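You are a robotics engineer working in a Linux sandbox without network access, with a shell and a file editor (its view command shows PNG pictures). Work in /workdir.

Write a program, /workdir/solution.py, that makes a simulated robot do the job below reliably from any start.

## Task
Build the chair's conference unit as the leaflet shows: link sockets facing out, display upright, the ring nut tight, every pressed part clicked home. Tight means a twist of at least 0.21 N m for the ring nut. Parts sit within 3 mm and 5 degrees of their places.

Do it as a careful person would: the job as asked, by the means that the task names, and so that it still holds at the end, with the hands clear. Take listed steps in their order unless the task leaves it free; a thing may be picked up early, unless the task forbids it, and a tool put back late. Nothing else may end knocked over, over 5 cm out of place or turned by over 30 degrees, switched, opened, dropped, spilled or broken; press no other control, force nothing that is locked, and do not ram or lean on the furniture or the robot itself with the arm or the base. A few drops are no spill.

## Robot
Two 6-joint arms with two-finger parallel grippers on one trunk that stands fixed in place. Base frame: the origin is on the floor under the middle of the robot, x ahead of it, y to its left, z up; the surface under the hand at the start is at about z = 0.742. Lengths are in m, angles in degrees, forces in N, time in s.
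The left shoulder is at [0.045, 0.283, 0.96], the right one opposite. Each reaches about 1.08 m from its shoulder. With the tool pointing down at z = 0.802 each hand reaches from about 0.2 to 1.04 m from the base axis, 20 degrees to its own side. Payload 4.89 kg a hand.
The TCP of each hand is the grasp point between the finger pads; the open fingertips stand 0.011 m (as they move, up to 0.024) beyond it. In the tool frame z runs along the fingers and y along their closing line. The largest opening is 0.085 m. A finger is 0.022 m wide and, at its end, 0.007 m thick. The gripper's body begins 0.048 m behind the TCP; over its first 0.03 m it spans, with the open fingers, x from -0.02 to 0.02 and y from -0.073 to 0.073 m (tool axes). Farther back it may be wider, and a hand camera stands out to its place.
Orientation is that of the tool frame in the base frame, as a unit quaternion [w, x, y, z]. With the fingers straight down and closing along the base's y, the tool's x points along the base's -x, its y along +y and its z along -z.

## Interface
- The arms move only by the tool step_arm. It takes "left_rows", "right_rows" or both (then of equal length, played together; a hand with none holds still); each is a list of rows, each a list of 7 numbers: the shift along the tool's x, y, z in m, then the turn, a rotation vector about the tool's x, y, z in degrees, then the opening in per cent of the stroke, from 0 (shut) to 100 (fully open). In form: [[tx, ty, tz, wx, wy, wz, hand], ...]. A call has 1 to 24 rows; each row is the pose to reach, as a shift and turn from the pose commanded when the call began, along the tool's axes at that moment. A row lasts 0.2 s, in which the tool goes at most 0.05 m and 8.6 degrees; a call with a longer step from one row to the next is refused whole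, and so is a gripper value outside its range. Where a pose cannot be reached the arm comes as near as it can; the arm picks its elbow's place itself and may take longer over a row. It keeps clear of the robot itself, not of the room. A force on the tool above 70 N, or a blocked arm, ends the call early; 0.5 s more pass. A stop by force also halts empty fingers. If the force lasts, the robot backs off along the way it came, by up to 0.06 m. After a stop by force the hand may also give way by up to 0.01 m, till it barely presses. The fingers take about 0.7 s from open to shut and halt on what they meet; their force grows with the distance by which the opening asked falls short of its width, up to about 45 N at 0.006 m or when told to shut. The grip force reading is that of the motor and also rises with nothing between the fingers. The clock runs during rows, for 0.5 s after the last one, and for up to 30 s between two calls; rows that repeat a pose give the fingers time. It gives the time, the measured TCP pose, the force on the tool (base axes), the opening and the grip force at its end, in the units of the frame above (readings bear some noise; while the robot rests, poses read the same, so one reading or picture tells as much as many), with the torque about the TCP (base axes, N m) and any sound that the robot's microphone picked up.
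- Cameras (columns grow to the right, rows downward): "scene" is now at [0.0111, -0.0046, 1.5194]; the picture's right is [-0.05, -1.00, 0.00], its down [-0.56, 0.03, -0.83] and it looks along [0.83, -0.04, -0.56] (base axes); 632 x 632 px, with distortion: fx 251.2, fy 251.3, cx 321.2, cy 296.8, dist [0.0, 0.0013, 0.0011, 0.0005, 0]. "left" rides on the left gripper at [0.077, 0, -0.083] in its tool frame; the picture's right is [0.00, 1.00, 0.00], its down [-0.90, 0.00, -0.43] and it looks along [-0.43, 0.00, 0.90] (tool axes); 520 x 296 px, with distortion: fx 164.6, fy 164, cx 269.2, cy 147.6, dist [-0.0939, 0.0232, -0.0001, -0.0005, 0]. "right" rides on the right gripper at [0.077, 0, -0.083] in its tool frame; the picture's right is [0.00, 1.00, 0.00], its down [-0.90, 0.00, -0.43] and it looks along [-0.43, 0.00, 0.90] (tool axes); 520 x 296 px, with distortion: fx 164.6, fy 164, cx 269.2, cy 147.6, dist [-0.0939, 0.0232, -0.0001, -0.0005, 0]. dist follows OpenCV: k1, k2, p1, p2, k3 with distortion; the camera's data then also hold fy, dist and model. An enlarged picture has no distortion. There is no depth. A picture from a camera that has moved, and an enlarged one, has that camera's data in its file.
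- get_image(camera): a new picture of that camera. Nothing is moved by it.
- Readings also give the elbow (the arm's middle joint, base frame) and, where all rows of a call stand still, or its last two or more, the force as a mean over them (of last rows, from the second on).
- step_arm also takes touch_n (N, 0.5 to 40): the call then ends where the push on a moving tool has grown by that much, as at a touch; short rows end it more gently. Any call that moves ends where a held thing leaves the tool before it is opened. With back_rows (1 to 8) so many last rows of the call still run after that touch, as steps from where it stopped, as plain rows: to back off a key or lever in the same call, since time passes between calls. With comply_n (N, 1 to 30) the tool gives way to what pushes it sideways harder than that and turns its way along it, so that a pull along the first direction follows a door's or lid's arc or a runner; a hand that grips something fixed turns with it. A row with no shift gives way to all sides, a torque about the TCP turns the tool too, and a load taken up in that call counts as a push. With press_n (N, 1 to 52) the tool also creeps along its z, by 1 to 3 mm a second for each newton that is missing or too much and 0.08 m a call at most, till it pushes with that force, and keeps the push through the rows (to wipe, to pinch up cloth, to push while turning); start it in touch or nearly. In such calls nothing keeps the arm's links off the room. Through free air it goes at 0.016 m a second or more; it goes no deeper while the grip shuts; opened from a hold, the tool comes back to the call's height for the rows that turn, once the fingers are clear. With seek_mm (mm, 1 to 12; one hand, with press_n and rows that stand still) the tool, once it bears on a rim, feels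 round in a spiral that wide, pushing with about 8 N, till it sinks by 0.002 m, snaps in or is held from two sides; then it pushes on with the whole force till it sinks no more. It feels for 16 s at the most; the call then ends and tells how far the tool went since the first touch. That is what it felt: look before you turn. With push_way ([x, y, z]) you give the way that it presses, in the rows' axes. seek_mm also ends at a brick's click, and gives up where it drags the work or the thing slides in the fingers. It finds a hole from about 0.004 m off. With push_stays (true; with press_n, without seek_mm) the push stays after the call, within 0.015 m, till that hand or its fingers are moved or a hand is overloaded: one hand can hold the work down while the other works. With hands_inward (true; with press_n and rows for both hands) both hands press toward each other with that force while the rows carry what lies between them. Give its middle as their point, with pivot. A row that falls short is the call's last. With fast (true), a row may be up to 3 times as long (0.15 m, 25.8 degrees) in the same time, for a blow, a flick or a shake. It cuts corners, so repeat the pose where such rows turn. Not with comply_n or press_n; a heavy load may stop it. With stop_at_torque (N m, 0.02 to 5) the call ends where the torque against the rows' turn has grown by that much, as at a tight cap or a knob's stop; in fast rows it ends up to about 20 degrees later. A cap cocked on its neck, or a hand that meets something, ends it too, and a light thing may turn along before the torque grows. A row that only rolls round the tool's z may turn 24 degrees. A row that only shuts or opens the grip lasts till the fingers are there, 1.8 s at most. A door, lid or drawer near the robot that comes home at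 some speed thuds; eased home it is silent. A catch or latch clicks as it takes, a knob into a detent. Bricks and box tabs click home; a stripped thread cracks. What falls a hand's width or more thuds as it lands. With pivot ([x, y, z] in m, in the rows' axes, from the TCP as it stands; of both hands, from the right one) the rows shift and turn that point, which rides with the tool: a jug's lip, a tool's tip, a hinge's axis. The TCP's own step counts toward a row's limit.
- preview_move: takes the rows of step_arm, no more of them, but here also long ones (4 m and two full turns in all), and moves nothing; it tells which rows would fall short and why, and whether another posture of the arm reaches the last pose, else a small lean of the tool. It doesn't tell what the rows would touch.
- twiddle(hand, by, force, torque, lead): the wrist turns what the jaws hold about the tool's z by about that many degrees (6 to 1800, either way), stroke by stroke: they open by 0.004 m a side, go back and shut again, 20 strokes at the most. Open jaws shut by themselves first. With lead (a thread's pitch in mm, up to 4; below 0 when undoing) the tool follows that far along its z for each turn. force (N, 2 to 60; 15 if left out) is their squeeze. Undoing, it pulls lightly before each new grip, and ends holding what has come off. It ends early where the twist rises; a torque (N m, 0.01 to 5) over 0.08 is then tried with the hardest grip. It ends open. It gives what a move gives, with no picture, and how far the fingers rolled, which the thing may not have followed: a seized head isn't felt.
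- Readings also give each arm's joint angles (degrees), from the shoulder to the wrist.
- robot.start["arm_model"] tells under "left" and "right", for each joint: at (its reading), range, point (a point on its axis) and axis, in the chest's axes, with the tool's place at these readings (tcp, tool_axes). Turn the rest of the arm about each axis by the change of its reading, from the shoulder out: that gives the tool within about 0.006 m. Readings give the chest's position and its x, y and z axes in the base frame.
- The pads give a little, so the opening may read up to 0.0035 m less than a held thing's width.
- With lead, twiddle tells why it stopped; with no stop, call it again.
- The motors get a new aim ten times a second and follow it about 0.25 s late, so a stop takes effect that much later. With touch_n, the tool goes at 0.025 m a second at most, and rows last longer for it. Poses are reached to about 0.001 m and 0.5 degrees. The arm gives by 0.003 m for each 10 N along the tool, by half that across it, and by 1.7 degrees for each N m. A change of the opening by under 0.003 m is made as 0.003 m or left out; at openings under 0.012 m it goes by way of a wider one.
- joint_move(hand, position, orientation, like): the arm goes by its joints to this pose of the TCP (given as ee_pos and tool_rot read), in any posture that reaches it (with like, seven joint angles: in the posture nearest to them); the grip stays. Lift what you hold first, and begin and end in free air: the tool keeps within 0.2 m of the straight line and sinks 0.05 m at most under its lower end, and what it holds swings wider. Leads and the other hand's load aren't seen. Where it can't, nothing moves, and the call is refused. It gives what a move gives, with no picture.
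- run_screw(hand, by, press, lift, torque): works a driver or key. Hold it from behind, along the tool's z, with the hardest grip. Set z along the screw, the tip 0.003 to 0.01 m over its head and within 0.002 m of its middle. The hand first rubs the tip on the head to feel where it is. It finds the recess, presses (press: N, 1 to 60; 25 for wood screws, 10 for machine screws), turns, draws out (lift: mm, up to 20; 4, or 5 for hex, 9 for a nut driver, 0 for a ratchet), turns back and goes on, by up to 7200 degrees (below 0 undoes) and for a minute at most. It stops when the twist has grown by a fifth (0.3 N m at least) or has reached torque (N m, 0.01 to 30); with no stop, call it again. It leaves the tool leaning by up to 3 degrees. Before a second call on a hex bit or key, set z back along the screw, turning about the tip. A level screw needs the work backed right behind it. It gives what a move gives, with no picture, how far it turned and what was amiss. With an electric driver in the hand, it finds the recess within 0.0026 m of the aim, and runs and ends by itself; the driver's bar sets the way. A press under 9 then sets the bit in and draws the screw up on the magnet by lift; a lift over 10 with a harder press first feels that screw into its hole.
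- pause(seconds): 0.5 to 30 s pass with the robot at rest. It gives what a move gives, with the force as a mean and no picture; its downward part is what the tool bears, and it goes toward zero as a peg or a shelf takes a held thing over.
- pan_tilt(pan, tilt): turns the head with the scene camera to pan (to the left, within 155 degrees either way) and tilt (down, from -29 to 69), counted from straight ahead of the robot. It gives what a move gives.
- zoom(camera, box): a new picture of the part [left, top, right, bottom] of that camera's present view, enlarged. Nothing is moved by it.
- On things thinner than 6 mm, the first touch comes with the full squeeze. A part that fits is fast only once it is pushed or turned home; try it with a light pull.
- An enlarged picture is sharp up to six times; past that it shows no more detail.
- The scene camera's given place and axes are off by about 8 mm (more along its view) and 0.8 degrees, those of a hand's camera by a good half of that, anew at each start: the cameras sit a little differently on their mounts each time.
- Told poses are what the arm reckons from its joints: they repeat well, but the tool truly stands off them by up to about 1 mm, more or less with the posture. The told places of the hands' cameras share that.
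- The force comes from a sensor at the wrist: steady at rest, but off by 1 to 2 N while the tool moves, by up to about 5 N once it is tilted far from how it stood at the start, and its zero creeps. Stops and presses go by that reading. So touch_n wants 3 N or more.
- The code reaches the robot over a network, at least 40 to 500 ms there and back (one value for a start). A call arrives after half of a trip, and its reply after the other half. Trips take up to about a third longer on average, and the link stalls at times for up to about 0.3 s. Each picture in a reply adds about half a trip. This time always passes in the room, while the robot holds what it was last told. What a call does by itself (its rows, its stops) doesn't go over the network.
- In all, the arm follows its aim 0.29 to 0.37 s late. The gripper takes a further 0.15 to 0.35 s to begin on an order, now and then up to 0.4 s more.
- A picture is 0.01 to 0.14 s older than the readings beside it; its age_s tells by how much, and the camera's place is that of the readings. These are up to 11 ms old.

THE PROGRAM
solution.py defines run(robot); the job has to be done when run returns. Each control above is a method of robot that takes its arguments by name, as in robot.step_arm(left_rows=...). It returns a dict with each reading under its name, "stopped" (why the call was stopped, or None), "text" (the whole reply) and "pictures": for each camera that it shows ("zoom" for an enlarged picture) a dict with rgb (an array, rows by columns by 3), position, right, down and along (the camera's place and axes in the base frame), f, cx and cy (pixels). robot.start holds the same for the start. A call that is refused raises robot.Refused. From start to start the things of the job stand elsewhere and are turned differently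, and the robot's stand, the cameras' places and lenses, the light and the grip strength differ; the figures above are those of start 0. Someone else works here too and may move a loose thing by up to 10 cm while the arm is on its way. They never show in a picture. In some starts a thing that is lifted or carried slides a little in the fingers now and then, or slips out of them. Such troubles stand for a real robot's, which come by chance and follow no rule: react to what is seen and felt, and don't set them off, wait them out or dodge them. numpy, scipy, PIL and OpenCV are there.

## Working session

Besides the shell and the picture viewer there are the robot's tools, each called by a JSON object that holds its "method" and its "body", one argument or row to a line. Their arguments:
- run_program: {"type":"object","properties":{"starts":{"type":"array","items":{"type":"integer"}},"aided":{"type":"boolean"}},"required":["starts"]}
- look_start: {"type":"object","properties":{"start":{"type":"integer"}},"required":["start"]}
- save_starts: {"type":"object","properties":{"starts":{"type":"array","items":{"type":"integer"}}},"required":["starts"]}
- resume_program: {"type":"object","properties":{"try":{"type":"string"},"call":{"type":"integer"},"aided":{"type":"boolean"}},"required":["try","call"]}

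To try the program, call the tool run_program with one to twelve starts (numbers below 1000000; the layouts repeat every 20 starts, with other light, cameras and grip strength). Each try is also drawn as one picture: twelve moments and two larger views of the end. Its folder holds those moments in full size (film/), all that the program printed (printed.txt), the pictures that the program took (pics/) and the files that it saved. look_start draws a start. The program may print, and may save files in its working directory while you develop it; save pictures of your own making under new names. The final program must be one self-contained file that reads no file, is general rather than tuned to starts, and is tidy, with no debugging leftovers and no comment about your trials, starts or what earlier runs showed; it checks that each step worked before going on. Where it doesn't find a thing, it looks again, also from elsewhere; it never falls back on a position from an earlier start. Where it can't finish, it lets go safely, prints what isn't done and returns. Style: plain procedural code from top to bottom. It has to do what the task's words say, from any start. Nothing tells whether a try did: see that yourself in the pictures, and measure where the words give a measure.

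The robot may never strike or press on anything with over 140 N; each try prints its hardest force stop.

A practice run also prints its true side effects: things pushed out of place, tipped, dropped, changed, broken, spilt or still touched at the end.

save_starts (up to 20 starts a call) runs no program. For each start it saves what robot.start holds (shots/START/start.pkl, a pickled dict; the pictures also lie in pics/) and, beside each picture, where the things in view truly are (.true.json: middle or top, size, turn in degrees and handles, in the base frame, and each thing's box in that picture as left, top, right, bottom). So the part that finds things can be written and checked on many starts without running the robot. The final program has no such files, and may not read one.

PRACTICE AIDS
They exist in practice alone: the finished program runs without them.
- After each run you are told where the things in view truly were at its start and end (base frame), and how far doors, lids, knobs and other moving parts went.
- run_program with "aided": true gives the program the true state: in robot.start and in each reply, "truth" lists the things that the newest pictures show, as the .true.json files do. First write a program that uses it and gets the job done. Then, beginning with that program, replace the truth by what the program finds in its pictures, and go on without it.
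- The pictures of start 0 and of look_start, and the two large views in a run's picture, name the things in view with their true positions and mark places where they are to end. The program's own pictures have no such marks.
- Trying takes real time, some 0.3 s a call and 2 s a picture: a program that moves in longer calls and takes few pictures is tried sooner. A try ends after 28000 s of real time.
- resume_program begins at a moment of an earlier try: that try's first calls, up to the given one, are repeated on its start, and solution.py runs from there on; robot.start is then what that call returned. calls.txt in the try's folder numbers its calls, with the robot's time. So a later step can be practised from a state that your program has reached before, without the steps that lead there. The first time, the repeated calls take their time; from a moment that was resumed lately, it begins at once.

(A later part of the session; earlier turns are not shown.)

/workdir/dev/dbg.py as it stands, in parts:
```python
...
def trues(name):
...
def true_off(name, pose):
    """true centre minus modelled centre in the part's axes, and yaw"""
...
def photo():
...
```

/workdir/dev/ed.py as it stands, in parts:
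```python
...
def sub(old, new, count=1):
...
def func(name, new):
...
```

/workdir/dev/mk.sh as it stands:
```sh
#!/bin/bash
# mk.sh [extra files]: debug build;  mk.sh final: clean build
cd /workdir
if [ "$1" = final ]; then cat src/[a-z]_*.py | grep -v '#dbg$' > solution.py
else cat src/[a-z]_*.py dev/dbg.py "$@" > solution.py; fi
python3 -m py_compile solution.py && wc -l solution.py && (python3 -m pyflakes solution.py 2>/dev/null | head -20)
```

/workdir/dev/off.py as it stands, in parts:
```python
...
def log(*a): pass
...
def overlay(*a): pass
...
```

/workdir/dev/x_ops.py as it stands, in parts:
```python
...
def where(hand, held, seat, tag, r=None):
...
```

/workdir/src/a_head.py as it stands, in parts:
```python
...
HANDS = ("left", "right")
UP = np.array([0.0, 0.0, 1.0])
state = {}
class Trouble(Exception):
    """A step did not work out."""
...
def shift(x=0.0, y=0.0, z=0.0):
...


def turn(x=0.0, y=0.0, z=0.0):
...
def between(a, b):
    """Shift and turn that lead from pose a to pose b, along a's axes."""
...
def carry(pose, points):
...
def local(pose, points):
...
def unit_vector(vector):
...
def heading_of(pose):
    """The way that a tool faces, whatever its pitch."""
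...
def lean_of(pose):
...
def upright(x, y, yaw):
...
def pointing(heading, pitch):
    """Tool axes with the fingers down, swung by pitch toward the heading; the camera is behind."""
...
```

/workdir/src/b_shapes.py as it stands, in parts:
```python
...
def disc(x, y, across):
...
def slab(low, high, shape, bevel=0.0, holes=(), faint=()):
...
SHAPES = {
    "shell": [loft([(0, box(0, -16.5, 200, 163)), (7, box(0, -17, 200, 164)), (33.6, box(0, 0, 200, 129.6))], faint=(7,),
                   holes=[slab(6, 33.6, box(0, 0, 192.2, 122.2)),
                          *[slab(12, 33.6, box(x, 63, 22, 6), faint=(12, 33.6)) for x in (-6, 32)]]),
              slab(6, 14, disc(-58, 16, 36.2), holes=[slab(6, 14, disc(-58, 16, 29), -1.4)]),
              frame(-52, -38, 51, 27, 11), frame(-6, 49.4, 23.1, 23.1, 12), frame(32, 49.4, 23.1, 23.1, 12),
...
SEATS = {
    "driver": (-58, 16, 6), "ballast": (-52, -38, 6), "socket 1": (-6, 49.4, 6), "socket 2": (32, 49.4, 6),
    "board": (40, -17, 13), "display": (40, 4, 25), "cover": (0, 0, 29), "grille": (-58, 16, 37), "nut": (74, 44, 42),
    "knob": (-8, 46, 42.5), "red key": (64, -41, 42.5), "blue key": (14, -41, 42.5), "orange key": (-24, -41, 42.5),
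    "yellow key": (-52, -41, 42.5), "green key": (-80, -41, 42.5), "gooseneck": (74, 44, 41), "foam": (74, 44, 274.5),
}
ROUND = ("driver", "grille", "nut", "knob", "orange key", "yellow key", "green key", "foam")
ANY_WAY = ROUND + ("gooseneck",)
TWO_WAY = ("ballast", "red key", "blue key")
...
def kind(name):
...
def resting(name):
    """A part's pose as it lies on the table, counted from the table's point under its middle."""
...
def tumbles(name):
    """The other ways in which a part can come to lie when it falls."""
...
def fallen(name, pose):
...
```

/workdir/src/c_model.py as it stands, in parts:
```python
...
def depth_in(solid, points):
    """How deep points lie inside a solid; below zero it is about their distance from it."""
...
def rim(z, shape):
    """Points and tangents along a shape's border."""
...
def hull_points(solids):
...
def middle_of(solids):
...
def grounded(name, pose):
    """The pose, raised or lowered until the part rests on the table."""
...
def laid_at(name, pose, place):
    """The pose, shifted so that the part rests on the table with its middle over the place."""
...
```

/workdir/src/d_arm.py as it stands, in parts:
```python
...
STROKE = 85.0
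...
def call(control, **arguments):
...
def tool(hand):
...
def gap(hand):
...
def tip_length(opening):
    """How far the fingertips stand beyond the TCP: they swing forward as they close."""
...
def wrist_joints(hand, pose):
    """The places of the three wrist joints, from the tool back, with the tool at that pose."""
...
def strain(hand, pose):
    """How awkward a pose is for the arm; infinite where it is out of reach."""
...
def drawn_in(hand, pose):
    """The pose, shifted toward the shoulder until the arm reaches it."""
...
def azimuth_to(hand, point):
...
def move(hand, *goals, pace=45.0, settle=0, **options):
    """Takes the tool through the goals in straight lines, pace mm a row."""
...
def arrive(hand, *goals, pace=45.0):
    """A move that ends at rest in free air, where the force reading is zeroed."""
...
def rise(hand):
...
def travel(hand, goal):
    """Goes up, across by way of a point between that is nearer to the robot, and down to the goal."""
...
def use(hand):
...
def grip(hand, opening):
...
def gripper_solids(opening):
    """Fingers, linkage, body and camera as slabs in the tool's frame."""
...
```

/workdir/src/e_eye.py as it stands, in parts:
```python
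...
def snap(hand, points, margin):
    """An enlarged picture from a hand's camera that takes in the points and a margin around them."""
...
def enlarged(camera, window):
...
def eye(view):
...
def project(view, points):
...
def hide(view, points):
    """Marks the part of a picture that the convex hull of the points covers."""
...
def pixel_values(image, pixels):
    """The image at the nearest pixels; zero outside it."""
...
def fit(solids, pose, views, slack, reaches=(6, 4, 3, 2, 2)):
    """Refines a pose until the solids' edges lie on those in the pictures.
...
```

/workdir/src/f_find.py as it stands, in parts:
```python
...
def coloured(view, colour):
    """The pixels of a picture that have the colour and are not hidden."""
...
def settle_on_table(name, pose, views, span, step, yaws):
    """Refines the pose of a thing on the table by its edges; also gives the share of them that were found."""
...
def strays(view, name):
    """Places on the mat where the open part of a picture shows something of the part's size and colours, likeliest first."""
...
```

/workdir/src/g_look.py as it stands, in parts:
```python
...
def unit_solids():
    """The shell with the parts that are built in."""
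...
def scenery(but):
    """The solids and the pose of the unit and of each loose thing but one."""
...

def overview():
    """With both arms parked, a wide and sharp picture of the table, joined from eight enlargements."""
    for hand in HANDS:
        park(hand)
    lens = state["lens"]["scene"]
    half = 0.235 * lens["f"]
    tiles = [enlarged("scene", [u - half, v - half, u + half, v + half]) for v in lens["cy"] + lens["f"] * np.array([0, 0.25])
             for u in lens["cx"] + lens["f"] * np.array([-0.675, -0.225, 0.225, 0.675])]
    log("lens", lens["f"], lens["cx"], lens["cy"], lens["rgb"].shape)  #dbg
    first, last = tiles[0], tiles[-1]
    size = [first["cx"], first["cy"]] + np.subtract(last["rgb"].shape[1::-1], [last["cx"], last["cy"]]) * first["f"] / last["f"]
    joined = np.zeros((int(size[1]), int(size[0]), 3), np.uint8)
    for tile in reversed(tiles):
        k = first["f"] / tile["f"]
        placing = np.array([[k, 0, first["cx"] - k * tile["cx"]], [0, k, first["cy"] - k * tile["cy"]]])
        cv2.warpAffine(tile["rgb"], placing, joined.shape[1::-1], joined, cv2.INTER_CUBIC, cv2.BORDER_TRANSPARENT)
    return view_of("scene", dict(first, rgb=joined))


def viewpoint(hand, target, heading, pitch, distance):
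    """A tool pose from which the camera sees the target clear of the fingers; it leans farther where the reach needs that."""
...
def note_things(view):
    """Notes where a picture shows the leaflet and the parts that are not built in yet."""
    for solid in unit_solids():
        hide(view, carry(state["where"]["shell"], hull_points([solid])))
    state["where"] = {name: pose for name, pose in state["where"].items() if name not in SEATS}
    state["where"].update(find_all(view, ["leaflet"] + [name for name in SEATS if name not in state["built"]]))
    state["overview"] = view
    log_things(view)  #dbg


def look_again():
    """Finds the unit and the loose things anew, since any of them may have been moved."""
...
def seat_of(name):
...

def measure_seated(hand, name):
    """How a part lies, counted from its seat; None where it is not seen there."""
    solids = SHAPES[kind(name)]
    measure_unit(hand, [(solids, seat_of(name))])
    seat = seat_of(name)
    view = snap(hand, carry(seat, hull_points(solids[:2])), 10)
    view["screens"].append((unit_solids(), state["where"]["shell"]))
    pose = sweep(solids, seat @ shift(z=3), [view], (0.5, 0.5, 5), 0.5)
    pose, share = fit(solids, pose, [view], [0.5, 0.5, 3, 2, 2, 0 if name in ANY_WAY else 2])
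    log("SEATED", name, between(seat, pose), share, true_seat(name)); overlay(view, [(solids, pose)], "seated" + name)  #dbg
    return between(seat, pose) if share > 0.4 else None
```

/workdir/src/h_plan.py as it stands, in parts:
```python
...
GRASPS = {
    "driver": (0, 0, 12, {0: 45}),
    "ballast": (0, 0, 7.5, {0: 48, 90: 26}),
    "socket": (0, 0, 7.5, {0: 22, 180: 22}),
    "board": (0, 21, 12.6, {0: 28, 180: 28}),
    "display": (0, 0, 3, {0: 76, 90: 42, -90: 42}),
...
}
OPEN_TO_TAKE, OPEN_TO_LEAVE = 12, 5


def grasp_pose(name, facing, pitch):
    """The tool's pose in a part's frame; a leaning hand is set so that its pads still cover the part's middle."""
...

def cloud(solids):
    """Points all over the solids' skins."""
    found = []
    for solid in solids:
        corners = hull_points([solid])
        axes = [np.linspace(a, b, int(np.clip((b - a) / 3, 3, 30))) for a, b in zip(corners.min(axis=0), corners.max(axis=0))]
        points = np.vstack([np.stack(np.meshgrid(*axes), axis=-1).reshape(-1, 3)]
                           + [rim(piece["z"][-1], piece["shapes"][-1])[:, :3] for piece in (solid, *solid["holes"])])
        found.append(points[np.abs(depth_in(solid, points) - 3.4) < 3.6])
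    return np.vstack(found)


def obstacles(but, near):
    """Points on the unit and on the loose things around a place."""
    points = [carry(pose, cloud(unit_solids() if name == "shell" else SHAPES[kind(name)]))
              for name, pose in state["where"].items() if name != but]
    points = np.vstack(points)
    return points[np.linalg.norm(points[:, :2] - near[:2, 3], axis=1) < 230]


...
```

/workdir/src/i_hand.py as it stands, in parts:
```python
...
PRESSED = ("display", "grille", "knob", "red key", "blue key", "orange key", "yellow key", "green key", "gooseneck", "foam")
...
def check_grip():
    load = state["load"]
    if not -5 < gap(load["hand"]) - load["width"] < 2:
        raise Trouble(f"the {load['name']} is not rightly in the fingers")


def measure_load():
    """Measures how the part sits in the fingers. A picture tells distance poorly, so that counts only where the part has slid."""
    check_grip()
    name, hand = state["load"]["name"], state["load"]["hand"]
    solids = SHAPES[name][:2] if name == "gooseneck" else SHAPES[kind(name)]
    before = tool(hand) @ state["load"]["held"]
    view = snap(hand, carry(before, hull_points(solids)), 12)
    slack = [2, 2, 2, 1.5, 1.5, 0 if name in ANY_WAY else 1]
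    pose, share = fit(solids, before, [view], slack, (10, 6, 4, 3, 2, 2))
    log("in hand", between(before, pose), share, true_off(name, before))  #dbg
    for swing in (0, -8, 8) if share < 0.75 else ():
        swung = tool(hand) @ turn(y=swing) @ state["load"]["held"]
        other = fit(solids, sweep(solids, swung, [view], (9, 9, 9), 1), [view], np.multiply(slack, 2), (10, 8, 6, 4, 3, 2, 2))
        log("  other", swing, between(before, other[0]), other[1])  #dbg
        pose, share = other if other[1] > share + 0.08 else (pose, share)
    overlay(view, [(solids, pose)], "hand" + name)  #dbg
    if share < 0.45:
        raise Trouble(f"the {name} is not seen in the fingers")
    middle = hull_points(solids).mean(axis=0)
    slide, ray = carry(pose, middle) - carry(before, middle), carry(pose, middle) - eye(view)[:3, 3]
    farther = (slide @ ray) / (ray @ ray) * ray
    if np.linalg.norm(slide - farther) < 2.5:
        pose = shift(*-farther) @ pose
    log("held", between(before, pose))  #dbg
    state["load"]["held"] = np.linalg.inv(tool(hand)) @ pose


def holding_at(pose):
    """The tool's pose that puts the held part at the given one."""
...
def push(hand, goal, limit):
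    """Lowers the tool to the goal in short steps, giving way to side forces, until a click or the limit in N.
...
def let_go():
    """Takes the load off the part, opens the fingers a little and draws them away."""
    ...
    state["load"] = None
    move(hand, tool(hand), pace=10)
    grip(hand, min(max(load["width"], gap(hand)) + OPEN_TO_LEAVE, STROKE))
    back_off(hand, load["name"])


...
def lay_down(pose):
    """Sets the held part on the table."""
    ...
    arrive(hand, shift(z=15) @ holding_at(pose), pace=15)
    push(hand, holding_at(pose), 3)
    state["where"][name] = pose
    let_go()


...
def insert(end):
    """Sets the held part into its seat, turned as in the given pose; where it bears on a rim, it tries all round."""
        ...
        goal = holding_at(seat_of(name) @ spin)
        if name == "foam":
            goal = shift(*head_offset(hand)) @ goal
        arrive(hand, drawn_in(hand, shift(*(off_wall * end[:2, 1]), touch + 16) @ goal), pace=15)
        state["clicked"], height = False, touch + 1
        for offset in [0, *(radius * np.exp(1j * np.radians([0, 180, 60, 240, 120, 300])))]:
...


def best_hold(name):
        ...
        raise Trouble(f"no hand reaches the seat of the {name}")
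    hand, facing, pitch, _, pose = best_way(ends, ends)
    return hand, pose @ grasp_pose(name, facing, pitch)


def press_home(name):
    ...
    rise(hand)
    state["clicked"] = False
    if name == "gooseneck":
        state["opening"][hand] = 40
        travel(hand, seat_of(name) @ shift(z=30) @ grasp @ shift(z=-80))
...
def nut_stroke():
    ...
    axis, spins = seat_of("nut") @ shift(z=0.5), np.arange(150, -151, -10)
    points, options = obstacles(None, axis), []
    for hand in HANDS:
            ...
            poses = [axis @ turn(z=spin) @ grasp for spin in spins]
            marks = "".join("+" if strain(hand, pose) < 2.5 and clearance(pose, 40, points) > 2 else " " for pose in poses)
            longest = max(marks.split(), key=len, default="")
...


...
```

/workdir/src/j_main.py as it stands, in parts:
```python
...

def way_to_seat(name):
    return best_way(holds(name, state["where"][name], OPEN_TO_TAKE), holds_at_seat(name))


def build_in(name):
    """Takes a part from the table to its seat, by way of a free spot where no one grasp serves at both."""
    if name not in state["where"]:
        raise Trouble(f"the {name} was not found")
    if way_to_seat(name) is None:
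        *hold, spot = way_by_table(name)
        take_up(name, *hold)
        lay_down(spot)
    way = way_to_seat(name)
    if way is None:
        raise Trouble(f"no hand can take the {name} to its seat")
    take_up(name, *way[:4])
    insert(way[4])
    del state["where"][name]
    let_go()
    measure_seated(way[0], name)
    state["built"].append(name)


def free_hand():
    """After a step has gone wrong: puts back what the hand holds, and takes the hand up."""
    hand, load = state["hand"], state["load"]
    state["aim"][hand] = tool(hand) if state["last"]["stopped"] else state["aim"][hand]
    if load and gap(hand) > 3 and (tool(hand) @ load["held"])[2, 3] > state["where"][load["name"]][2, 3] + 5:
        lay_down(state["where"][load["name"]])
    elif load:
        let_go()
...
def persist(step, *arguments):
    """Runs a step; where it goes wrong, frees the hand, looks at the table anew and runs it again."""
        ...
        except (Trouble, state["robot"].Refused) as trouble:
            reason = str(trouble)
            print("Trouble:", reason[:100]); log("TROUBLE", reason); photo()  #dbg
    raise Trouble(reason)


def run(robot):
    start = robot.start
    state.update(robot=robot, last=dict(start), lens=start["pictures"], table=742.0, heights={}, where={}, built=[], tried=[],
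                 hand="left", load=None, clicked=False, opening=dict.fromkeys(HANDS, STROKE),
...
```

```bash
cd /workdir && cat > /tmp/e.py <<'EOF'
exec(open('/workdir/dev/ed.py').read())
sub('''    half = 0.235 * lens["f"]
    tiles = [enlarged("scene", [u - half, v - half, u + half, v + half]) for v in lens["cy"] + lens["f"] * np.array([0, 0.25])
             for u in lens["cx"] + lens["f"] * np.array([-0.675, -0.225, 0.225, 0.675])]
    log("lens", lens["f"], lens["cx"], lens["cy"], lens["rgb"].shape)  #dbg
''','''    scale = min(lens["f"], lens["cx"] / 0.912, (lens["rgb"].shape[1] - lens["cx"]) / 0.912)
    half = 0.235 * scale
    tiles = [enlarged("scene", [u - half, v - half, u + half, v + half]) for v in lens["cy"] + scale * np.array([0, 0.25])
             for u in lens["cx"] + scale * np.array([-0.675, -0.225, 0.225, 0.675])]
''')
s=open('/workdir/src/h_plan.py').read()
s=s[:s.index('def obstacles(')]
s=s.replace('''OPEN_TO_TAKE, OPEN_TO_LEAVE = 12, 5
''','''# How much wider than a part the fingers open: at the least, and where there is room.
LEAST_PLAY, FULL_PLAY = 5, 12
''').replace('''def cloud(solids):''','''def usual_grasps(name):
    """The ways to hold a part that stands as it should: the tool's pose in its frame, its width there, and a price."""
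    return [(grasp_pose(name, facing, pitch), width, (pitch / 20) ** 2 + 2 * (facing != 0))
            for facing, width in GRASPS[kind(name)][3].items()
            for pitch in (range(40, 61, 5) if name == "gooseneck" else range(0, 46, 5))]


def odd_grasps(name, start, end):
    """The ways to hold a fallen part across its middle that keep the fingertips off the table at both of its poses."""
    points, found = hull_points(SHAPES[kind(name)]), []
    for side in (turn(), turn(z=180), turn(z=90), turn(z=-90), turn(y=90), turn(y=-90)):
        along = points @ side[:3, 0]
        width = np.ptp(along)
        middle = (points[along < along.min() + 0.6].mean(axis=0) + points[along > along.max() - 0.6].mean(axis=0)) / 2
        corners = [(x, y, 0) for x in (-11, 11) for y in (-width / 2 - 8, width / 2 + 8)]
        for pitch in range(0, 360, 5):
            axes = shift(*middle) @ side @ pointing(90, pitch)
            leans = np.array([180 - lean_of(pose @ axes) for pose in (start, end)])
            if leans.max() > 62 or max(abs((pose @ axes)[2, 1]) for pose in (start, end)) > 0.35:
                continue
            for depth, aside in [(depth, aside) for depth in range(8, -2, -1) for aside in (0, 2, -2, 4, -4, 6, -6)]:
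                tips = axes @ shift(aside, 0, depth)
                if depth + abs(aside) < 11 and min(carry(pose @ tips, corners)[:, 2].min() for pose in (start, end)) > state["table"] + 1.4:
                    found.append((tips @ shift(z=-tip_length(width)), width, 0.5 * (8 - depth) + ((leans / 45) ** 2).sum()))
                    break
    return found


def cloud(solids):''')
s+='''def obstacles(but):
    return np.vstack([carry(pose, cloud(solids)) for solids, pose in scenery(but)])


def clearance(hand, pose, opening, points):
    """How far hand and wrist stay from the points, and all of them but the fingertips from the table."""
    solids = [slab(-300, -110, disc(0, 0, 110))] + gripper_solids(opening)
    near = local(pose, points)
    near = near[(np.abs(near - [20, 0, -135]) < [90, 100, 170]).all(axis=1)]
    room = [-depth_in(solid, near).max(initial=-10) for solid in solids]
    joints = np.array([*wrist_joints(hand, pose), state["shoulder"][hand]])
    tall = points[points[:, 2] > joints[:, 2].min() - 75]
    for a, b in zip(joints, joints[1:]):
        share = np.clip((tall - a) @ (b - a) / ((b - a) @ (b - a)), 0, 1)
        room.append(np.linalg.norm(tall - a - share[:, None] * (b - a), axis=1).min(initial=75) - 65)
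    return min(*room, carry(pose, hull_points(solids[:3]))[:, 2].min() - state["table"] - 5)


def alike(name, pose):
    """The poses in which a part looks the same."""
    spins = (0,) if abs(pose[2, 2]) < 0.96 else range(0, 360, 15) if name in ANY_WAY else (0, 180) if name in TWO_WAY else (0,)
    return [pose @ turn(z=spin) for spin in spins]


def holds(name, grasps, poses, wanted=6.0):
    """For each hand and grasp that can hold the part at one of the poses: a cost, and the best pose. wanted is room in mm."""
    points, found = obstacles(name), {}
    for hand in HANDS:
        for number, (grasp, width, price) in enumerate(grasps):
            price += (hand != state["hand"]) + 2 * state["tried"].count((name, hand, number))
            costs, best = [price + strain(hand, shift(z=32) @ pose @ grasp) for pose in poses], np.inf
            for i in np.argsort(costs)[:40]:
                if costs[i] >= best:
                    break
                room = clearance(hand, poses[i] @ grasp, min(width + LEAST_PLAY, STROKE), points)
                cost = costs[i] + 1.5 * max(0, wanted - room) ** 2 / wanted
                if room > 0.3 and cost < best:
                    best, found[hand, number] = cost, (cost, poses[i])
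    return found


def holds_at_seat(name):
    """The cover is let go a little above its seat, since one finger reaches through its window."""
    return holds(name, usual_grasps(name), alike(name, seat_of(name) @ shift(z=3.5 * (name == "cover"))), 2.5)


def best_way(grasps, starts, ends):
    """The cheapest hold that serves at both ends, with the part's two poses; else None."""
    ways = [{"hand": hand, "number": number, "grasp": grasps[number][0], "width": grasps[number][1],
             "cost": cost + ends[hand, number][0], "start": pose, "end": ends[hand, number][1]}
            for (hand, number), (cost, pose) in starts.items() if (hand, number) in ends]
    return min(ways, key=lambda way: way["cost"], default=None)


def free_spots(name, pose):
    """Poses of a part on bare mat, tilted like the given one, at places that both arms reach most easily."""
    solids, view = SHAPES[kind(name)], state["overview"]
    radius = np.linalg.norm(hull_points(solids) - middle_of(solids), axis=1).max() + 30
    patch = np.vstack([rim(0, disc(0, 0, 2 * r))[:, :3] for r in np.arange(5, radius, 8)])
    bare = [np.array([x, y]) for x in range(480, 900, 15) for y in range(-360, 600, 15)
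            if pixel_values(coloured(view, "mat"), project(view, carry(upright(x, y, 0), patch))).mean() > 0.985]
    places = []
    for place in sorted(bare, key=lambda place: max(np.linalg.norm(state["shoulder"][hand][:2] - place) for hand in HANDS)):
        if len(places) < 10 and all(np.linalg.norm(place - other) > 70 for other in places):
            places.append(place)
    yaws = (0,) if name in ROUND and not fallen(name, pose) else range(0, 360, 30)
    return [laid_at(name, turn(z=yaw) @ pose, place) for place in places for yaw in yaws]


def righted(name, pose):
    """The pose in which a fallen part is let go so that it tips onto its foot, or from its head onto its side."""
    if lean_of(pose) > 135:
        axis, angle = unit_vector(-pose[:3, 0] * [1, 1, 0]), 90
    else:
        axis, angle = unit_vector(np.cross(pose[:3, 2], UP)), lean_of(pose)
    points = carry(turn(*(angle * axis)) @ pose, hull_points(SHAPES[kind(name)]))
    steady = np.degrees(np.arctan2(np.ptp(points @ np.cross(UP, axis)), np.ptp(points[:, 2])))
    return grounded(name, turn(*(max(angle - 0.4 * steady, 0) * axis)) @ pose)


def next_way(name):
    """The part's next step, and whether it ends in the seat.

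    A fallen part is turned up on the mat. Where no one grasp serves for a step, the part goes to a free spot first.
    """
    pose = state["where"][name]
    if fallen(name, pose):
        goal = righted(name, pose)
        grasps, level_grasps = odd_grasps(name, pose, goal), odd_grasps(name, pose, pose)
        ends = holds(name, grasps, free_spots(name, goal))
    else:
        grasps = level_grasps = usual_grasps(name)
        ends = holds_at_seat(name)
    way = best_way(grasps, holds(name, grasps, alike(name, pose)), ends)
    if way:
        return way, not fallen(name, pose)
    starts, detours = holds(name, level_grasps, alike(name, pose)), []
    for spot in free_spots(name, pose) if starts and ends else ():
        onward = len(detours) < 12 and best_way(grasps, holds(name, grasps, alike(name, spot)), ends)
        way = onward and best_way(level_grasps, starts, holds(name, level_grasps, alike(name, spot)))
        if way:
            detours.append(dict(way, cost=way["cost"] + 2 * onward["cost"]))
    if not detours:
        raise Trouble(f"no hand can take the {name} to its seat")
    return min(detours, key=lambda way: way["cost"]), False
'''
open('/workdir/src/h_plan.py','w').write(s)
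open('/workdir/src/h_seek.py','w').write('''

# ---------------------------------------------------------------- seeking a part that is lost or has fallen

def nearer_hand(place):
    return min(HANDS, key=lambda hand: np.linalg.norm(place - state["shoulder"][hand]) + 60 * (hand != state["hand"]))


def look_from(hand, pose, place, margin):
    """A picture of a place, taken with the open hand at that pose; None where there is no room for the hand."""
    if clearance(hand, pose, STROKE, obstacles(None)) < 8:
        return None
    use(hand)
    rise(hand)
    state["opening"][hand] = STROKE
    travel(hand, pose)
    return snap(hand, place[None], margin)


def lie_of(name, place, views):
    """The pose that best explains close pictures of a part near a place, of all the ways it can lie; and how well."""
    solids, options = SHAPES[kind(name)], []
    for rest in [resting(name)] + tumbles(name):
        spacing = np.clip(200 / np.ptp(hull_points(solids), axis=0).max(), 3, 10)
        pose, _ = settle_on_table(name, laid_at(name, rest, place), views, 16, 2, np.arange(0, 360, spacing))
        pose, _ = settle_on_table(name, pose, views, 3, 0.7, spacing * np.arange(-1, 1.1, 0.25))
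        options.append(fit(solids, pose, views, [2, 2, 0.3, 0.5, 0.5, 3], (4, 3, 2, 2)))
    log("lies", [(round(lean_of(pose)), round(share, 2)) for pose, share in options])  #dbg
    return max(options, key=lambda option: option[1])


def inspect(name, place):
    """Looks at a place from three sides; if the part lies there, whichever way up, notes its pose and says so."""
    hand, views = nearer_hand(place), []
    size = np.ptp(hull_points(SHAPES[kind(name)]), axis=0).max()
    for heading in azimuth_to(hand, place) + np.array([-75, 0, 75]):
        view = look_from(hand, viewpoint(hand, place, heading, 20, 150 + size / 2), place, size / 2 + 25)
        if view:
            view["screens"] += scenery(name)
            views.append(view)
    if not views:
        return False
    pose, share = lie_of(name, place, views)
    log("INSPECT", name, place, lean_of(pose), share, [(t["centre"], t.get("tilt")) for t in trues(name)]); [overlay(v, [(SHAPES[kind(name)], pose)], "ins%d%s" % (k, name)) for k, v in enumerate(views)]  #dbg
    if share > 0.5:
        state["where"][name] = pose
    return share > 0.5


def likely_places(name):
    """Where a part may lie: first what the head sees, then what the hands see from over the mat."""
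    if name in state["where"]:
        yield carry(state["where"].pop(name), middle_of(SHAPES[kind(name)]))
    yield from strays(state["overview"], name)[:3]
    for y in (0, -300, 300):
        place = state["where"]["shell"][:3, 3] + [60, y, 0]
        hand = nearer_hand(place)
        view = look_from(hand, viewpoint(hand, place, azimuth_to(hand, place) + 80, 0, 300), place, 220)
        if view:
            hide_known(view, name)
            yield from strays(view, name)[:2]


def seek(name):
    if not any(inspect(name, place) for place in likely_places(name)):
        raise Trouble(f"the {name} was not found")


''')
sub('''    for solid in unit_solids():
        hide(view, carry(state["where"]["shell"], hull_points([solid])))
    state["where"] = {name: pose for name, pose in state["where"].items() if name not in SEATS}
''','''    state["where"] = {"shell": state["where"]["shell"]}
    hide_known(view, None)
''')
sub('''def overview():''','''def hide_known(view, but):
    for solids, pose in scenery(but):
        for solid in solids:
            hide(view, carry(pose, hull_points([solid])))


def overview():''')
func('take_up','''
def look_closely(name, hand, grasp, pose):
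    """The pose of a part on the table, as the hand sees it on its way there."""
    if name == "gooseneck":
        travel(hand, viewpoint(hand, carry(pose, [0, 0, 40]), heading_of(pose @ grasp), -15, 190))
    else:
        travel(hand, shift(*(20 * (pose @ grasp)[:2, 0]), 110 if name == "cover" else 75) @ pose @ grasp)
    view = snap(hand, carry(pose, hull_points(SHAPES[kind(name)])), 18)
    view["screens"].append((unit_solids(), state["where"]["shell"]))
    seen, share = settle_on_table(name, pose, [view], 13, 0.8, np.arange(-6, 7, 1.5))
    log("seen", between(pose, seen), share, true_off(name, seen)); overlay(view, [(SHAPES[kind(name)], seen)], "take" + name)  #dbg
    if share < 0.42:
        raise Trouble(f"the {name} is not where it was seen")
    return seen


def take_up(name, way):
    """Grips a loose part and lifts it."""
    hand, grasp, width, pose = way["hand"], way["grasp"], way["width"], way["start"]
    log("TAKE", name, hand, way["number"], round(180 - lean_of(pose @ grasp)), round(180 - lean_of(way["end"] @ grasp)), way["cost"])  #dbg
    state["tried"].append((name, hand, way["number"]))
    use(hand)
    rise(hand)
    room = clearance(hand, pose @ grasp, min(width + LEAST_PLAY, STROKE), obstacles(name))
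    state["opening"][hand] = min(width + np.clip(1.4 * room + 1.5, LEAST_PLAY, FULL_PLAY), STROKE)
    if fallen(name, pose):
        travel(hand, shift(z=60) @ pose @ grasp)
    else:
        pose = look_closely(name, hand, grasp, grounded(name, pose))
    state["where"][name] = pose
    arrive(hand, drawn_in(hand, shift(z=60) @ pose @ grasp), shift(z=28) @ pose @ grasp, pace=25)
    move(hand, pose @ grasp, pace=5, settle=2, touch_n=10)
    if np.abs(between(pose @ grasp, tool(hand))).max() > 2.5:
        state["aim"][hand] = tool(hand)
        raise Trouble(f"the {hand} arm fell short")
    for opening in (22, 22) if name == "foam" else (0,):
        grip(hand, opening + (width - 26) * (name == "foam"))
    state["load"] = {"name": name, "hand": hand, "width": width, "held": np.linalg.inv(tool(hand)) @ pose}
    log("shut", gap(hand), state["last"][hand + "_grip_force"], between(pose @ grasp, tool(hand)))  #dbg
    check_grip()
    rise(hand)
    check_grip()
''')
sub('if not -5 < gap(load["hand"]) - load["width"] < 2:','if not -3.6 < gap(load["hand"]) - load["width"] + 3 * (load["name"] == "foam") < 2:')
sub('''    before = tool(hand) @ state["load"]["held"]
''','''    if name == "foam":
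        solids = [dict(solid, shapes=solid["shapes"] * [1, 1, gap(hand) / 26, 1, gap(hand) / 26]) for solid in solids]
    before = tool(hand) @ state["load"]["held"]
''')
sub('for swing in (0, -8, 8) if share < 0.75 else ():','for swing in (0, -8, 8) if share < 0.7 else ():')
sub('if other[1] > share + 0.08 else','if other[1] > share + 0.08 + abs(swing) / 80 else')
sub('middle = hull_points(solids).mean(axis=0)','middle = middle_of(solids)')
sub('+ OPEN_TO_LEAVE, STROKE))','+ LEAST_PLAY, STROKE))')
sub('''    push(hand, holding_at(pose), 3)
''','''    state["clicked"] = False
    push(hand, holding_at(pose), 3)
''')
sub('''    hand, facing, pitch, _, pose = best_way(ends, ends)
    return hand, pose @ grasp_pose(name, facing, pitch)
''','''    way = best_way(usual_grasps(name), ends, ends)
    return way["hand"], way["end"] @ way["grasp"]
''')
sub('obstacles(None, axis)','obstacles(None)')
sub('clearance(pose, 40, points)','clearance(hand, pose, 40, points)')
func('way_to_seat','')
func('build_in','''
def build_in(name):
    """Takes a part from the table to its seat."""
    if name not in state["where"] or kind(name) in state["doubted"]:
        seek(name)
    for _ in range(8):
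        way, to_seat = next_way(name)
        take_up(name, way)
        if to_seat:
            break
        lay_down(way["end"])
        if fallen(name, way["start"]):
            seek(name)
    else:
        raise Trouble(f"the {name} cannot be set upright")
    insert(way["end"])
    load, seated = state["load"], tool(way["hand"])
    let_go()
    if name not in PRESSED and not sits_right(way["hand"], name):
        move(way["hand"], shift(z=25) @ seated, seated, pace=5, settle=2, touch_n=10)
        grip(way["hand"], 0)
        state["load"] = load
        raise Trouble(f"the {name} does not sit right")
    del state["where"][name]
    state["built"].append(name)
''')
sub('''def measure_seated(hand, name):
    """How a part lies, counted from its seat; None where it is not seen there."""''','''def sits_right(hand, name):
    """Whether a part that has just been let go is seen to lie in its seat; the nut stands on its thread."""''')
sub('''    return between(seat, pose) if share > 0.4 else None
''','''    return share > 0.35 and (np.abs(between(seat, pose)) < [2.5, 2.5, 8.5 if name == "nut" else 2.8, 4, 4, 4]).all()
''')
sub('''            reason = str(trouble)
''','''            reason = str(trouble)
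            state["doubted"].update(map(kind, arguments))
''')
sub('tried=[],','tried=[], doubted=set(),')
EOF
python3 /tmp/e.py && dev/mk.sh && grep -n "view, \[\|view, (" src/[f-j]*.py | grep -v "project\|hide(\|overlay" ; cat > dev/t15.py <<'EOF'
exec(open('/workdir/dev/ds.py').read())
import time, os
W=pickle.load(open('/workdir/dev/where.pkl','rb'))
def fmt(w): 
    a,b=[round(180-lean_of(w[k]@w['grasp'])) for k in ('start','end')]
    return '%s%d'%(w['hand'][0],a)+('/%d'%b if a!=b else '')
TUMBLE=int(os.environ.get('TUMBLE',0)); rng=np.random.default_rng(TUMBLE)
for s in map(int,sys.argv[1:]):
    V,T=views(s); state.update(where=dict(W[s]),built=[],tried=[],hand='right',overview=V[0]); out=[]; t0=time.time()
    for n in SEATS:
        o=''
        if TUMBLE:
            r=tumbles(n) or [resting(n)]; k=rng.integers(len(r)); pts=obstacles(n); c0=carry(state['where'][n],middle_of(SHAPES[kind(n)]))
            for _ in range(100):
                p=laid_at(n,turn(z=rng.uniform(0,360))@r[k] if tumbles(n) else turn(z=rng.uniform(-30,30))@state['where'][n],c0+rng.normal(0,20,3))
                if max(depth_in(q,local(p,pts)).max() for q in SHAPES[kind(n)])<-1: break
            state['where'][n]=p; o='%d:'%round(lean_of(p))
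        try:
            for _ in range(7):
                w,fin=next_way(n); o+=fmt(w); state['hand']=w['hand']
                if fin: break
                o+='>'; p=w['end']
                if abs(lean_of(p)-lean_of(w['start']))>5:
                    goal=0 if lean_of(p)<45 else 65 if n=='driver' else 90
                    p=grounded(n,shift(*p[:3,3])@turn(*((lean_of(p)-goal)*unit_vector(np.cross(p[:3,2],UP))))@shift(*-p[:3,3])@p)
                state['where'][n]=p
            else: o+='LOOP'
        except Trouble: o+='XX'+n
        out.append(o); del state['where'][n]; state['built'].append(n)
    print(s,*out,'%.0fs'%(time.time()-t0),flush=True)
EOF
export OMP_NUM_THREADS=1 OPENBLAS_NUM_THREADS=1; (python3 dev/t15.py 20 22 27 31 32 35 36 38 > /tmp/a.txt & TUMBLE=1 python3 dev/t15.py 20 32 > /tmp/b.txt; wait; cat /tmp/a.txt /tmp/b.txt)
```

```text
1647 solution.py
src/g_look.py:112:    state["where"].update(find_all(view, ["leaflet"] + [name for name in SEATS if name not in state["built"]]))
20 r20 r20 r20 r20 l5 l5 l10 l25 r5 r15 r0 r5 r10 r15 r20 r50/40 r20 2s
22 r30 r30 r35 l20 l0 l0 l0 l0 l10 l25 l5 r15 l0 l0 l0 l50/40 l20 3s
27 l25 l10 l20 l20 l0 l0 l0 l0 l0 l0 l0 l0 l0 l0 l0 l50/40 l20 2s
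31 r25 r25 r30 r25 l5 l5 l15 l25 l15 l10 r10 r15 r15 r20 l5 l50/40 r30 2s
32 r5>l15 l40 r10>l20 r25>l20 l10 l10 l15 l25 l25 l25 r20 r25 l10 l5 l15 r50/40 r35 8s
35 r40 r35 l10 l30 l5 l5 l5 l20 l15 l10 l0 l5 l0 l15 l10 r50/40 r35 2s
36 r25 r5>l15 r20 r25 l15 l15 l25 r25 r0 r15 r0 r10 r15 r20 r25 r50/40 r15 4s
38 l30 l20 l20 r30>l20 l0 l0 l0 l5 l10 l15 l5 l0 l0 l0 l0 l50/40 l25 5s
20 65:r35/7>l10 90:r30/34>l5 90:r10/59>r20 90:r0>r45/24>l20 0:l5 90:l35/26>l5 0:l10 90:r35/25>l10 90:l40/22>l15 90:l20/49>l15 180:r50/27>r60/7>r0 90:r55/10>r5 180:r15/61>r10/58>r10 180:r55/21>r35/33>r15 180:r55/21>r35/33>r20 90:r50/40 180:r35/32>r30/47>r20 28s
32 65:r15/27>l25 90:r30>r30/34>r0>l5 180:r10>l35/40>r45/24>l0>l20 90:r35/34>r0>l20 0:l10 90:l30/31>l10 0:l15 90:r20/40>l20 90:r15>r30/32>r25 90:r10/59>l20 90:r40/20>l10 90:l40/25>l5 90:l10/58>l5 180:l15/61>l10/58>l5 90:r0>r10/58>l15 90:l50/40 90:r30/47>r35 49s
```

```bash
cd /workdir && cat > dev/r2.py <<'EOF'


def topple(name, axis, angle):
    pose = state["where"][name]
    goal = grounded(name, turn(*(angle * unit_vector(axis * [1, 1, 0]))) @ pose)
    grasps = odd_grasps(name, pose, goal)
    ends = holds(name, grasps, free_spots(name, goal))
    way = best_way(grasps, holds(name, grasps, alike(name, pose)), ends)
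    if not way: raise Trouble("no way to topple")
    take_up(name, way); lay_down(way["end"]); seek(name)

def run(robot):
    start = robot.start
    state.update(robot=robot, last=dict(start), lens=start["pictures"], table=742.0, heights={}, where={}, built=[], tried=[], doubted=set(),
                 hand="left", load=None, clicked=False, opening=dict.fromkeys(HANDS, STROKE),
                 mount={camera: np.eye(4) for camera in (*HANDS, "scene")},
                 shoulder={hand: 1000 * np.add(start["chest position"], start["arm_model"][hand]["point"][0]) for hand in HANDS})
    state["aim"] = {hand: tool(hand) for hand in HANDS}
    y = [t for t in start["truth"] if t["name"] == "unit shell"][0]["centre"][1]
    jobs = {0.028: [("driver", 0, 2), ("knob", 0, 2), ("ballast", 0, 1)], 0.076: [("socket 1", 0, 2), ("red key", 0, 2), ("nut", 0, 1)],
            0.138: [("display", 0, 2), ("yellow key", 0, 2), ("socket 2", 1, 1)], 0.095: [("grille", 0, 2), ("foam", 0, 2), ("blue key", 0, 2)]}
    jobs = jobs[min(jobs, key=lambda k: abs(k - y))]
    call("pan_tilt", pan=5, tilt=41)
    persist(get_bearings)
    for name, k, times in jobs:
        try:
            for _ in range(times):
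                log("=== topple", name)
                pose = state["where"][name]
                topple(name, np.cross(UP, pose[:3, 2]) if 20 < lean_of(pose) < 160 else pose[:3, k], 86 if name in ("display", "grille", "nut") and lean_of(pose) < 20 else 76)
        except Trouble as t:
            log("TROUBLE", t); photo(); free_hand()
        try:
            log("=== right", name)
            look_again(); seek(name)
            for _ in range(4):
                if not fallen(name, state["where"][name]): break
                way, _ = next_way(name); take_up(name, way); lay_down(way["end"]); seek(name)
        except Trouble as t:
            log("TROUBLE", t); photo(); free_hand()
        look_again()
EOF
dev/mk.sh dev/r2.py
```

```text
1688 solution.py
```

{"method": "run_program", "body": {
  "starts": [80,81,82,85],
  "aided": true
}}

```text
start 80: the program crashed; ended at 722 s after 347 calls; force stops 0; side effects: chair weight is still touched; picture: runs/018_start80/film.png
truly, at the start (base frame, m): unit shell middle [0.84, 0.028, 0.768], turned -115.0 degrees; steel ballast middle [0.975, -0.168, 0.753], turned -73.0 degrees; main board middle [0.691, 0.267, 0.751], turned -108.0 degrees; link socket block middle [0.887, -0.222, 0.752], turned -95.0 degrees; link socket block middle [0.85, -0.329, 0.752], turned -107.0 degrees; loudspeaker driver middle [1.014, -0.321, 0.757], turned -77.0 degrees; top cover middle [0.93, 0.293, 0.753], turned -97.0 degrees; display module middle [0.807, 0.339, 0.749], turned -60.0 degrees; ring nut middle [0.908, -0.165, 0.747], turned -98.0 degrees; speaker grille middle [0.812, -0.223, 0.749], turned -92.0 degrees; green vote key middle [0.666, -0.139, 0.748], turned -123.0 degrees; yellow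 vote key middle [0.707, -0.211, 0.748], turned -105.0 degrees; orange vote key middle [0.853, -0.159, 0.748], turned -126.0 degrees; blue priority key middle [0.759, -0.286, 0.748], turned -59.0 degrees; red talk key middle [0.677, -0.347, 0.748], turned -142.0 degrees; volume knob middle [0.81, -0.16, 0.75], turned -130.0 degrees
truly, at the end (base frame, m): unit shell middle [0.84, 0.028, 0.768], turned -115.0 degrees; steel ballast middle [0.974, -0.167, 0.753], turned -75.0 degrees; main board middle [0.691, 0.267, 0.751], turned -108.0 degrees; link socket block middle [0.887, -0.222, 0.752], turned -95.0 degrees; link socket block middle [0.85, -0.329, 0.752], turned -107.0 degrees; loudspeaker driver middle [0.621, -0.329, 0.757], turned -92.0 degrees; top cover middle [0.93, 0.293, 0.753], turned -97.0 degrees; display module middle [0.807, 0.339, 0.749], turned -60.0 degrees; ring nut middle [0.908, -0.165, 0.747], turned -98.0 degrees; speaker grille middle [0.812, -0.223, 0.749], turned -92.0 degrees; green vote key middle [0.666, -0.139, 0.748], turned -123.0 degrees; yellow vote key middle [0.707, -0.211, 0.748], turned -105.0 degrees; orange vote key middle [0.853, -0.159, 0.748], turned -126.0 degrees; blue priority key middle [0.759, -0.286, 0.748], turned -59.0 degrees; red talk key middle [0.677, -0.347, 0.748], turned -142.0 degrees; volume knob middle [0.792, -0.149, 0.75], turned 179.0 degrees
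missing ['driver']
SLIP ballast [ 970.2 -170.   850.8]
Traceback (most recent call last):
  File "solution.py", line 1677, in run
    topple(name, np.cross(UP, pose[:3, 2]) if 20 < lean_of(pose) < 160 else pose[:3, k], 86 if name in ("display", "grille", "nut") and lean_of(pose) < 20 else 76)
    ~~~~~~^^^^^^^^^^^^^^^^^^^^^^^^^^^^^^^^^^^^^^^^^^^^^^^^^^^^^^^^^^^^^^^^^^^^^^^^^^^^^^^^^^^^^^^^^^^^^^^^^^^^^^^^^^^^^^^^^^^^^^^^^^^^^^^^^^^^^^^^^^^^^^^^^^^^^^^^^
  File "solution.py", line 1657, in topple
    take_up(name, way); lay_down(way["end"]); seek(name)
    ~~~~~~~^^^^^^^^^^^
  File "solution.py", line 1274, in take_up
    rise(hand)
    ~~~~^^^^^^
  File "solution.py", line 419, in rise
    move(hand, shift(z=min(lift / 2, 25)) @ here, raised(hand, here), pace=25)
    ~~~~^^^^^^^^^^^^^^^^^^^^^^^^^^^^^^^^^^^^^^^^^^^^^^^^^^^^^^^^^^^^^^^^^^^^^^
  File "solution.py", line 390, in move
    raise Trouble(f"the {hand} arm was stopped: {stopped}")
<run_path>.Trouble: the right arm was stopped: stopped in row 4 (right hand): the held thing left the tool; the commanded pose is now the measured one

During handling of the above exception, another exception occurred:

Traceback (most recent call last):
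  File "solution.py", line 1679, in run
    log("TROUBLE", t); photo(); free_hand()
                                ~~~~~~~~~^^
  File "solution.py", line 1540, in free_hand
    lay_down(state["where"][load["name"]])
    ~~~~~~~~^^^^^^^^^^^^^^^^^^^^^^^^^^^^^^
  File "solution.py", line 1354, in lay_down
    arrive(hand, shift(z=15) @ holding_at(pose), pace=15)
    ~~~~~~^^^^^^^^^^^^^^^^^^^^^^^^^^^^^^^^^^^^^^^^^^^^^^^
  File "solution.py", line 404, in arrive
    raise Trouble(f"the {hand} arm fell short")
<run_path>.Trouble: the right arm fell short

start 81: the program ran to its end; ended at 644 s after 310 calls; force stops 0; side effects: none; picture: runs/018_start81/film.png
truly, at the start (base frame, m): unit shell middle [0.866, 0.076, 0.768], turned -102.0 degrees; steel ballast middle [0.983, -0.109, 0.753], turned -74.0 degrees; main board middle [0.819, 0.266, 0.751], turned -105.0 degrees; link socket block middle [0.983, -0.183, 0.752], turned -119.0 degrees; link socket block middle [0.935, -0.251, 0.752], turned -97.0 degrees; loudspeaker driver middle [0.91, -0.354, 0.757], turned -125.0 degrees; top cover middle [1.037, 0.32, 0.753], turned -95.0 degrees; display module middle [0.793, 0.395, 0.749], turned -100.0 degrees; ring nut middle [0.891, -0.082, 0.747], turned -65.0 degrees; speaker grille middle [0.86, -0.153, 0.749], turned -87.0 degrees; green vote key middle [0.793, -0.064, 0.748], turned -114.0 degrees; yellow vote key middle [0.875, -0.225, 0.748], turned -100.0 degrees; orange vote key middle [0.804, -0.141, 0.748], turned -72.0 degrees; blue priority key middle [0.736, -0.202, 0.748], turned -65.0 degrees; red talk key middle [0.651, -0.217, 0.748], turned -99.0 degrees; volume knob middle [0.881, -0.28, 0.75], turned -61.0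 degrees
truly, at the end (base frame, m): unit shell middle [0.866, 0.076, 0.768], turned -102.0 degrees; steel ballast middle [0.983, -0.109, 0.753], turned -74.0 degrees; main board middle [0.819, 0.266, 0.751], turned -105.0 degrees; link socket block middle [0.983, -0.183, 0.752], turned -119.0 degrees; link socket block middle [0.935, -0.251, 0.752], turned -97.0 degrees; loudspeaker driver middle [0.91, -0.354, 0.757], turned -125.0 degrees; top cover middle [1.037, 0.32, 0.753], turned -95.0 degrees; display module middle [0.793, 0.395, 0.749], turned -100.0 degrees; ring nut middle [0.716, -0.255, 0.747], turned -88.0 degrees; speaker grille middle [0.86, -0.153, 0.749], turned -87.0 degrees; green vote key middle [0.793, -0.064, 0.748], turned -114.0 degrees; yellow vote key middle [0.875, -0.225, 0.748], turned -100.0 degrees; orange vote key middle [0.804, -0.141, 0.748], turned -72.0 degrees; blue priority key middle [0.736, -0.202, 0.748], turned -65.0 degrees; red talk key middle [0.657, -0.075, 0.748], turned -72.0 degrees; volume knob middle [0.881, -0.28, 0.75], turned -61.0 degrees

start 82: the program crashed; ended at 67 s after 54 calls; force stops 0; side effects: none; picture: runs/018_start82/film.png
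truly, at the start (base frame, m): unit shell middle [0.833, 0.138, 0.768], turned -101.0 degrees; steel ballast middle [0.925, -0.029, 0.753], turned -57.0 degrees; main board middle [0.698, 0.334, 0.751], turned -91.0 degrees; link socket block middle [0.828, -0.107, 0.752], turned -109.0 degrees; link socket block middle [0.9, -0.2, 0.752], turned -98.0 degrees; loudspeaker driver middle [1.01, -0.265, 0.757], turned -128.0 degrees; top cover middle [0.883, 0.419, 0.753], turned -85.0 degrees; display module middle [0.693, 0.472, 0.749], turned -115.0 degrees; ring nut middle [0.831, -0.01, 0.747], turned -86.0 degrees; speaker grille middle [0.714, -0.104, 0.749], turned -108.0 degrees; green vote key middle [0.724, -0.019, 0.748], turned -125.0 degrees; yellow vote key middle [0.648, -0.125, 0.748], turned -93.0 degrees; orange vote key middle [0.789, -0.039, 0.748], turned -111.0 degrees; blue priority key middle [0.798, -0.223, 0.748], turned -99.0 degrees; red talk key middle [0.696, -0.178, 0.748], turned -78.0 degrees; volume knob middle [0.887, -0.095, 0.75], turned -86.0 degrees
truly, at the end (base frame, m): unit shell middle [0.863, 0.195, 0.768], turned -102.0 degrees; steel ballast middle [0.925, -0.029, 0.753], turned -57.0 degrees; main board middle [0.698, 0.334, 0.751], turned -91.0 degrees; link socket block middle [0.828, -0.107, 0.752], turned -109.0 degrees; link socket block middle [0.9, -0.2, 0.752], turned -98.0 degrees; loudspeaker driver middle [1.01, -0.265, 0.757], turned -128.0 degrees; top cover middle [0.883, 0.419, 0.753], turned -85.0 degrees; display module middle [0.693, 0.472, 0.749], turned -115.0 degrees; ring nut middle [0.831, -0.01, 0.747], turned -86.0 degrees; speaker grille middle [0.714, -0.104, 0.749], turned -108.0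 degrees; green vote key middle [0.724, -0.019, 0.748], turned -125.0 degrees; yellow vote key middle [0.648, -0.125, 0.748], turned -93.0 degrees; orange vote key middle [0.789, -0.039, 0.748], turned -111.0 degrees; blue priority key middle [0.798, -0.223, 0.748], turned -99.0 degrees; red talk key middle [0.696, -0.178, 0.748], turned -78.0 degrees; volume knob middle [0.887, -0.095, 0.75], turned -86.0 degrees
Trouble: the views of the shell do not agree
Trouble: the shell was not found
Trouble: the shell was not found
Trouble: the shell was not found
Traceback (most recent call last):
  File "solution.py", line 1671, in run
    persist(get_bearings)
    ~~~~~~~^^^^^^^^^^^^^^
  File "solution.py", line 1559, in persist
    raise Trouble(reason)
<run_path>.Trouble: the shell was not found

start 85: the program ran to its end; ended at 1096 s after 486 calls; force stops 0; side effects: none; picture: runs/018_start85/film.png
truly, at the start (base frame, m): unit shell middle [0.806, 0.095, 0.768], turned -92.0 degrees; steel ballast middle [0.922, -0.006, 0.753], turned -77.0 degrees; main board middle [0.736, 0.32, 0.751], turned -89.0 degrees; link socket block middle [0.992, -0.024, 0.752], turned -41.0 degrees; link socket block middle [0.899, -0.075, 0.752], turned -124.0 degrees; loudspeaker driver middle [0.923, -0.272, 0.757], turned -93.0 degrees; top cover middle [0.905, 0.348, 0.753], turned -99.0 degrees; display module middle [0.669, 0.468, 0.749], turned -115.0 degrees; ring nut middle [0.814, -0.057, 0.747], turned -79.0 degrees; speaker grille middle [0.844, -0.152, 0.749], turned -94.0 degrees; green vote key middle [0.688, -0.055, 0.748], turned -72.0 degrees; yellow vote key middle [0.695, -0.1, 0.748], turned -82.0 degrees; orange vote key middle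 [0.767, -0.066, 0.748], turned -71.0 degrees; blue priority key middle [0.713, -0.194, 0.748], turned -121.0 degrees; red talk key middle [0.702, -0.25, 0.748], turned -101.0 degrees; volume knob middle [0.911, -0.147, 0.75], turned -81.0 degrees
truly, at the end (base frame, m): unit shell middle [0.806, 0.095, 0.768], turned -92.0 degrees; steel ballast middle [0.922, -0.006, 0.753], turned -77.0 degrees; main board middle [0.736, 0.32, 0.751], turned -89.0 degrees; link socket block middle [0.992, -0.024, 0.752], turned -41.0 degrees; link socket block middle [0.899, -0.075, 0.752], turned -124.0 degrees; loudspeaker driver middle [0.923, -0.272, 0.757], turned -93.0 degrees; top cover middle [0.905, 0.348, 0.753], turned -99.0 degrees; display module middle [0.669, 0.468, 0.749], turned -115.0 degrees; ring nut middle [0.814, -0.057, 0.747], turned -79.0 degrees; speaker grille middle [0.666, -0.356, 0.749], turned -89.0 degrees; green vote key middle [0.688, -0.055, 0.748], turned -72.0 degrees; yellow vote key middle [0.695, -0.1, 0.748], turned -82.0 degrees; orange vote key middle [0.767, -0.066, 0.748], turned -71.0 degrees; blue priority key middle [0.761, -0.21, 0.748], turned -89.0 degrees; red talk key middle [0.702, -0.25, 0.748], turned -101.0 degrees; volume knob middle [0.911, -0.147, 0.75], turned -81.0 degrees
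missing ['grille']
SLIP None [ 820.9 -298.7  770.5]
```

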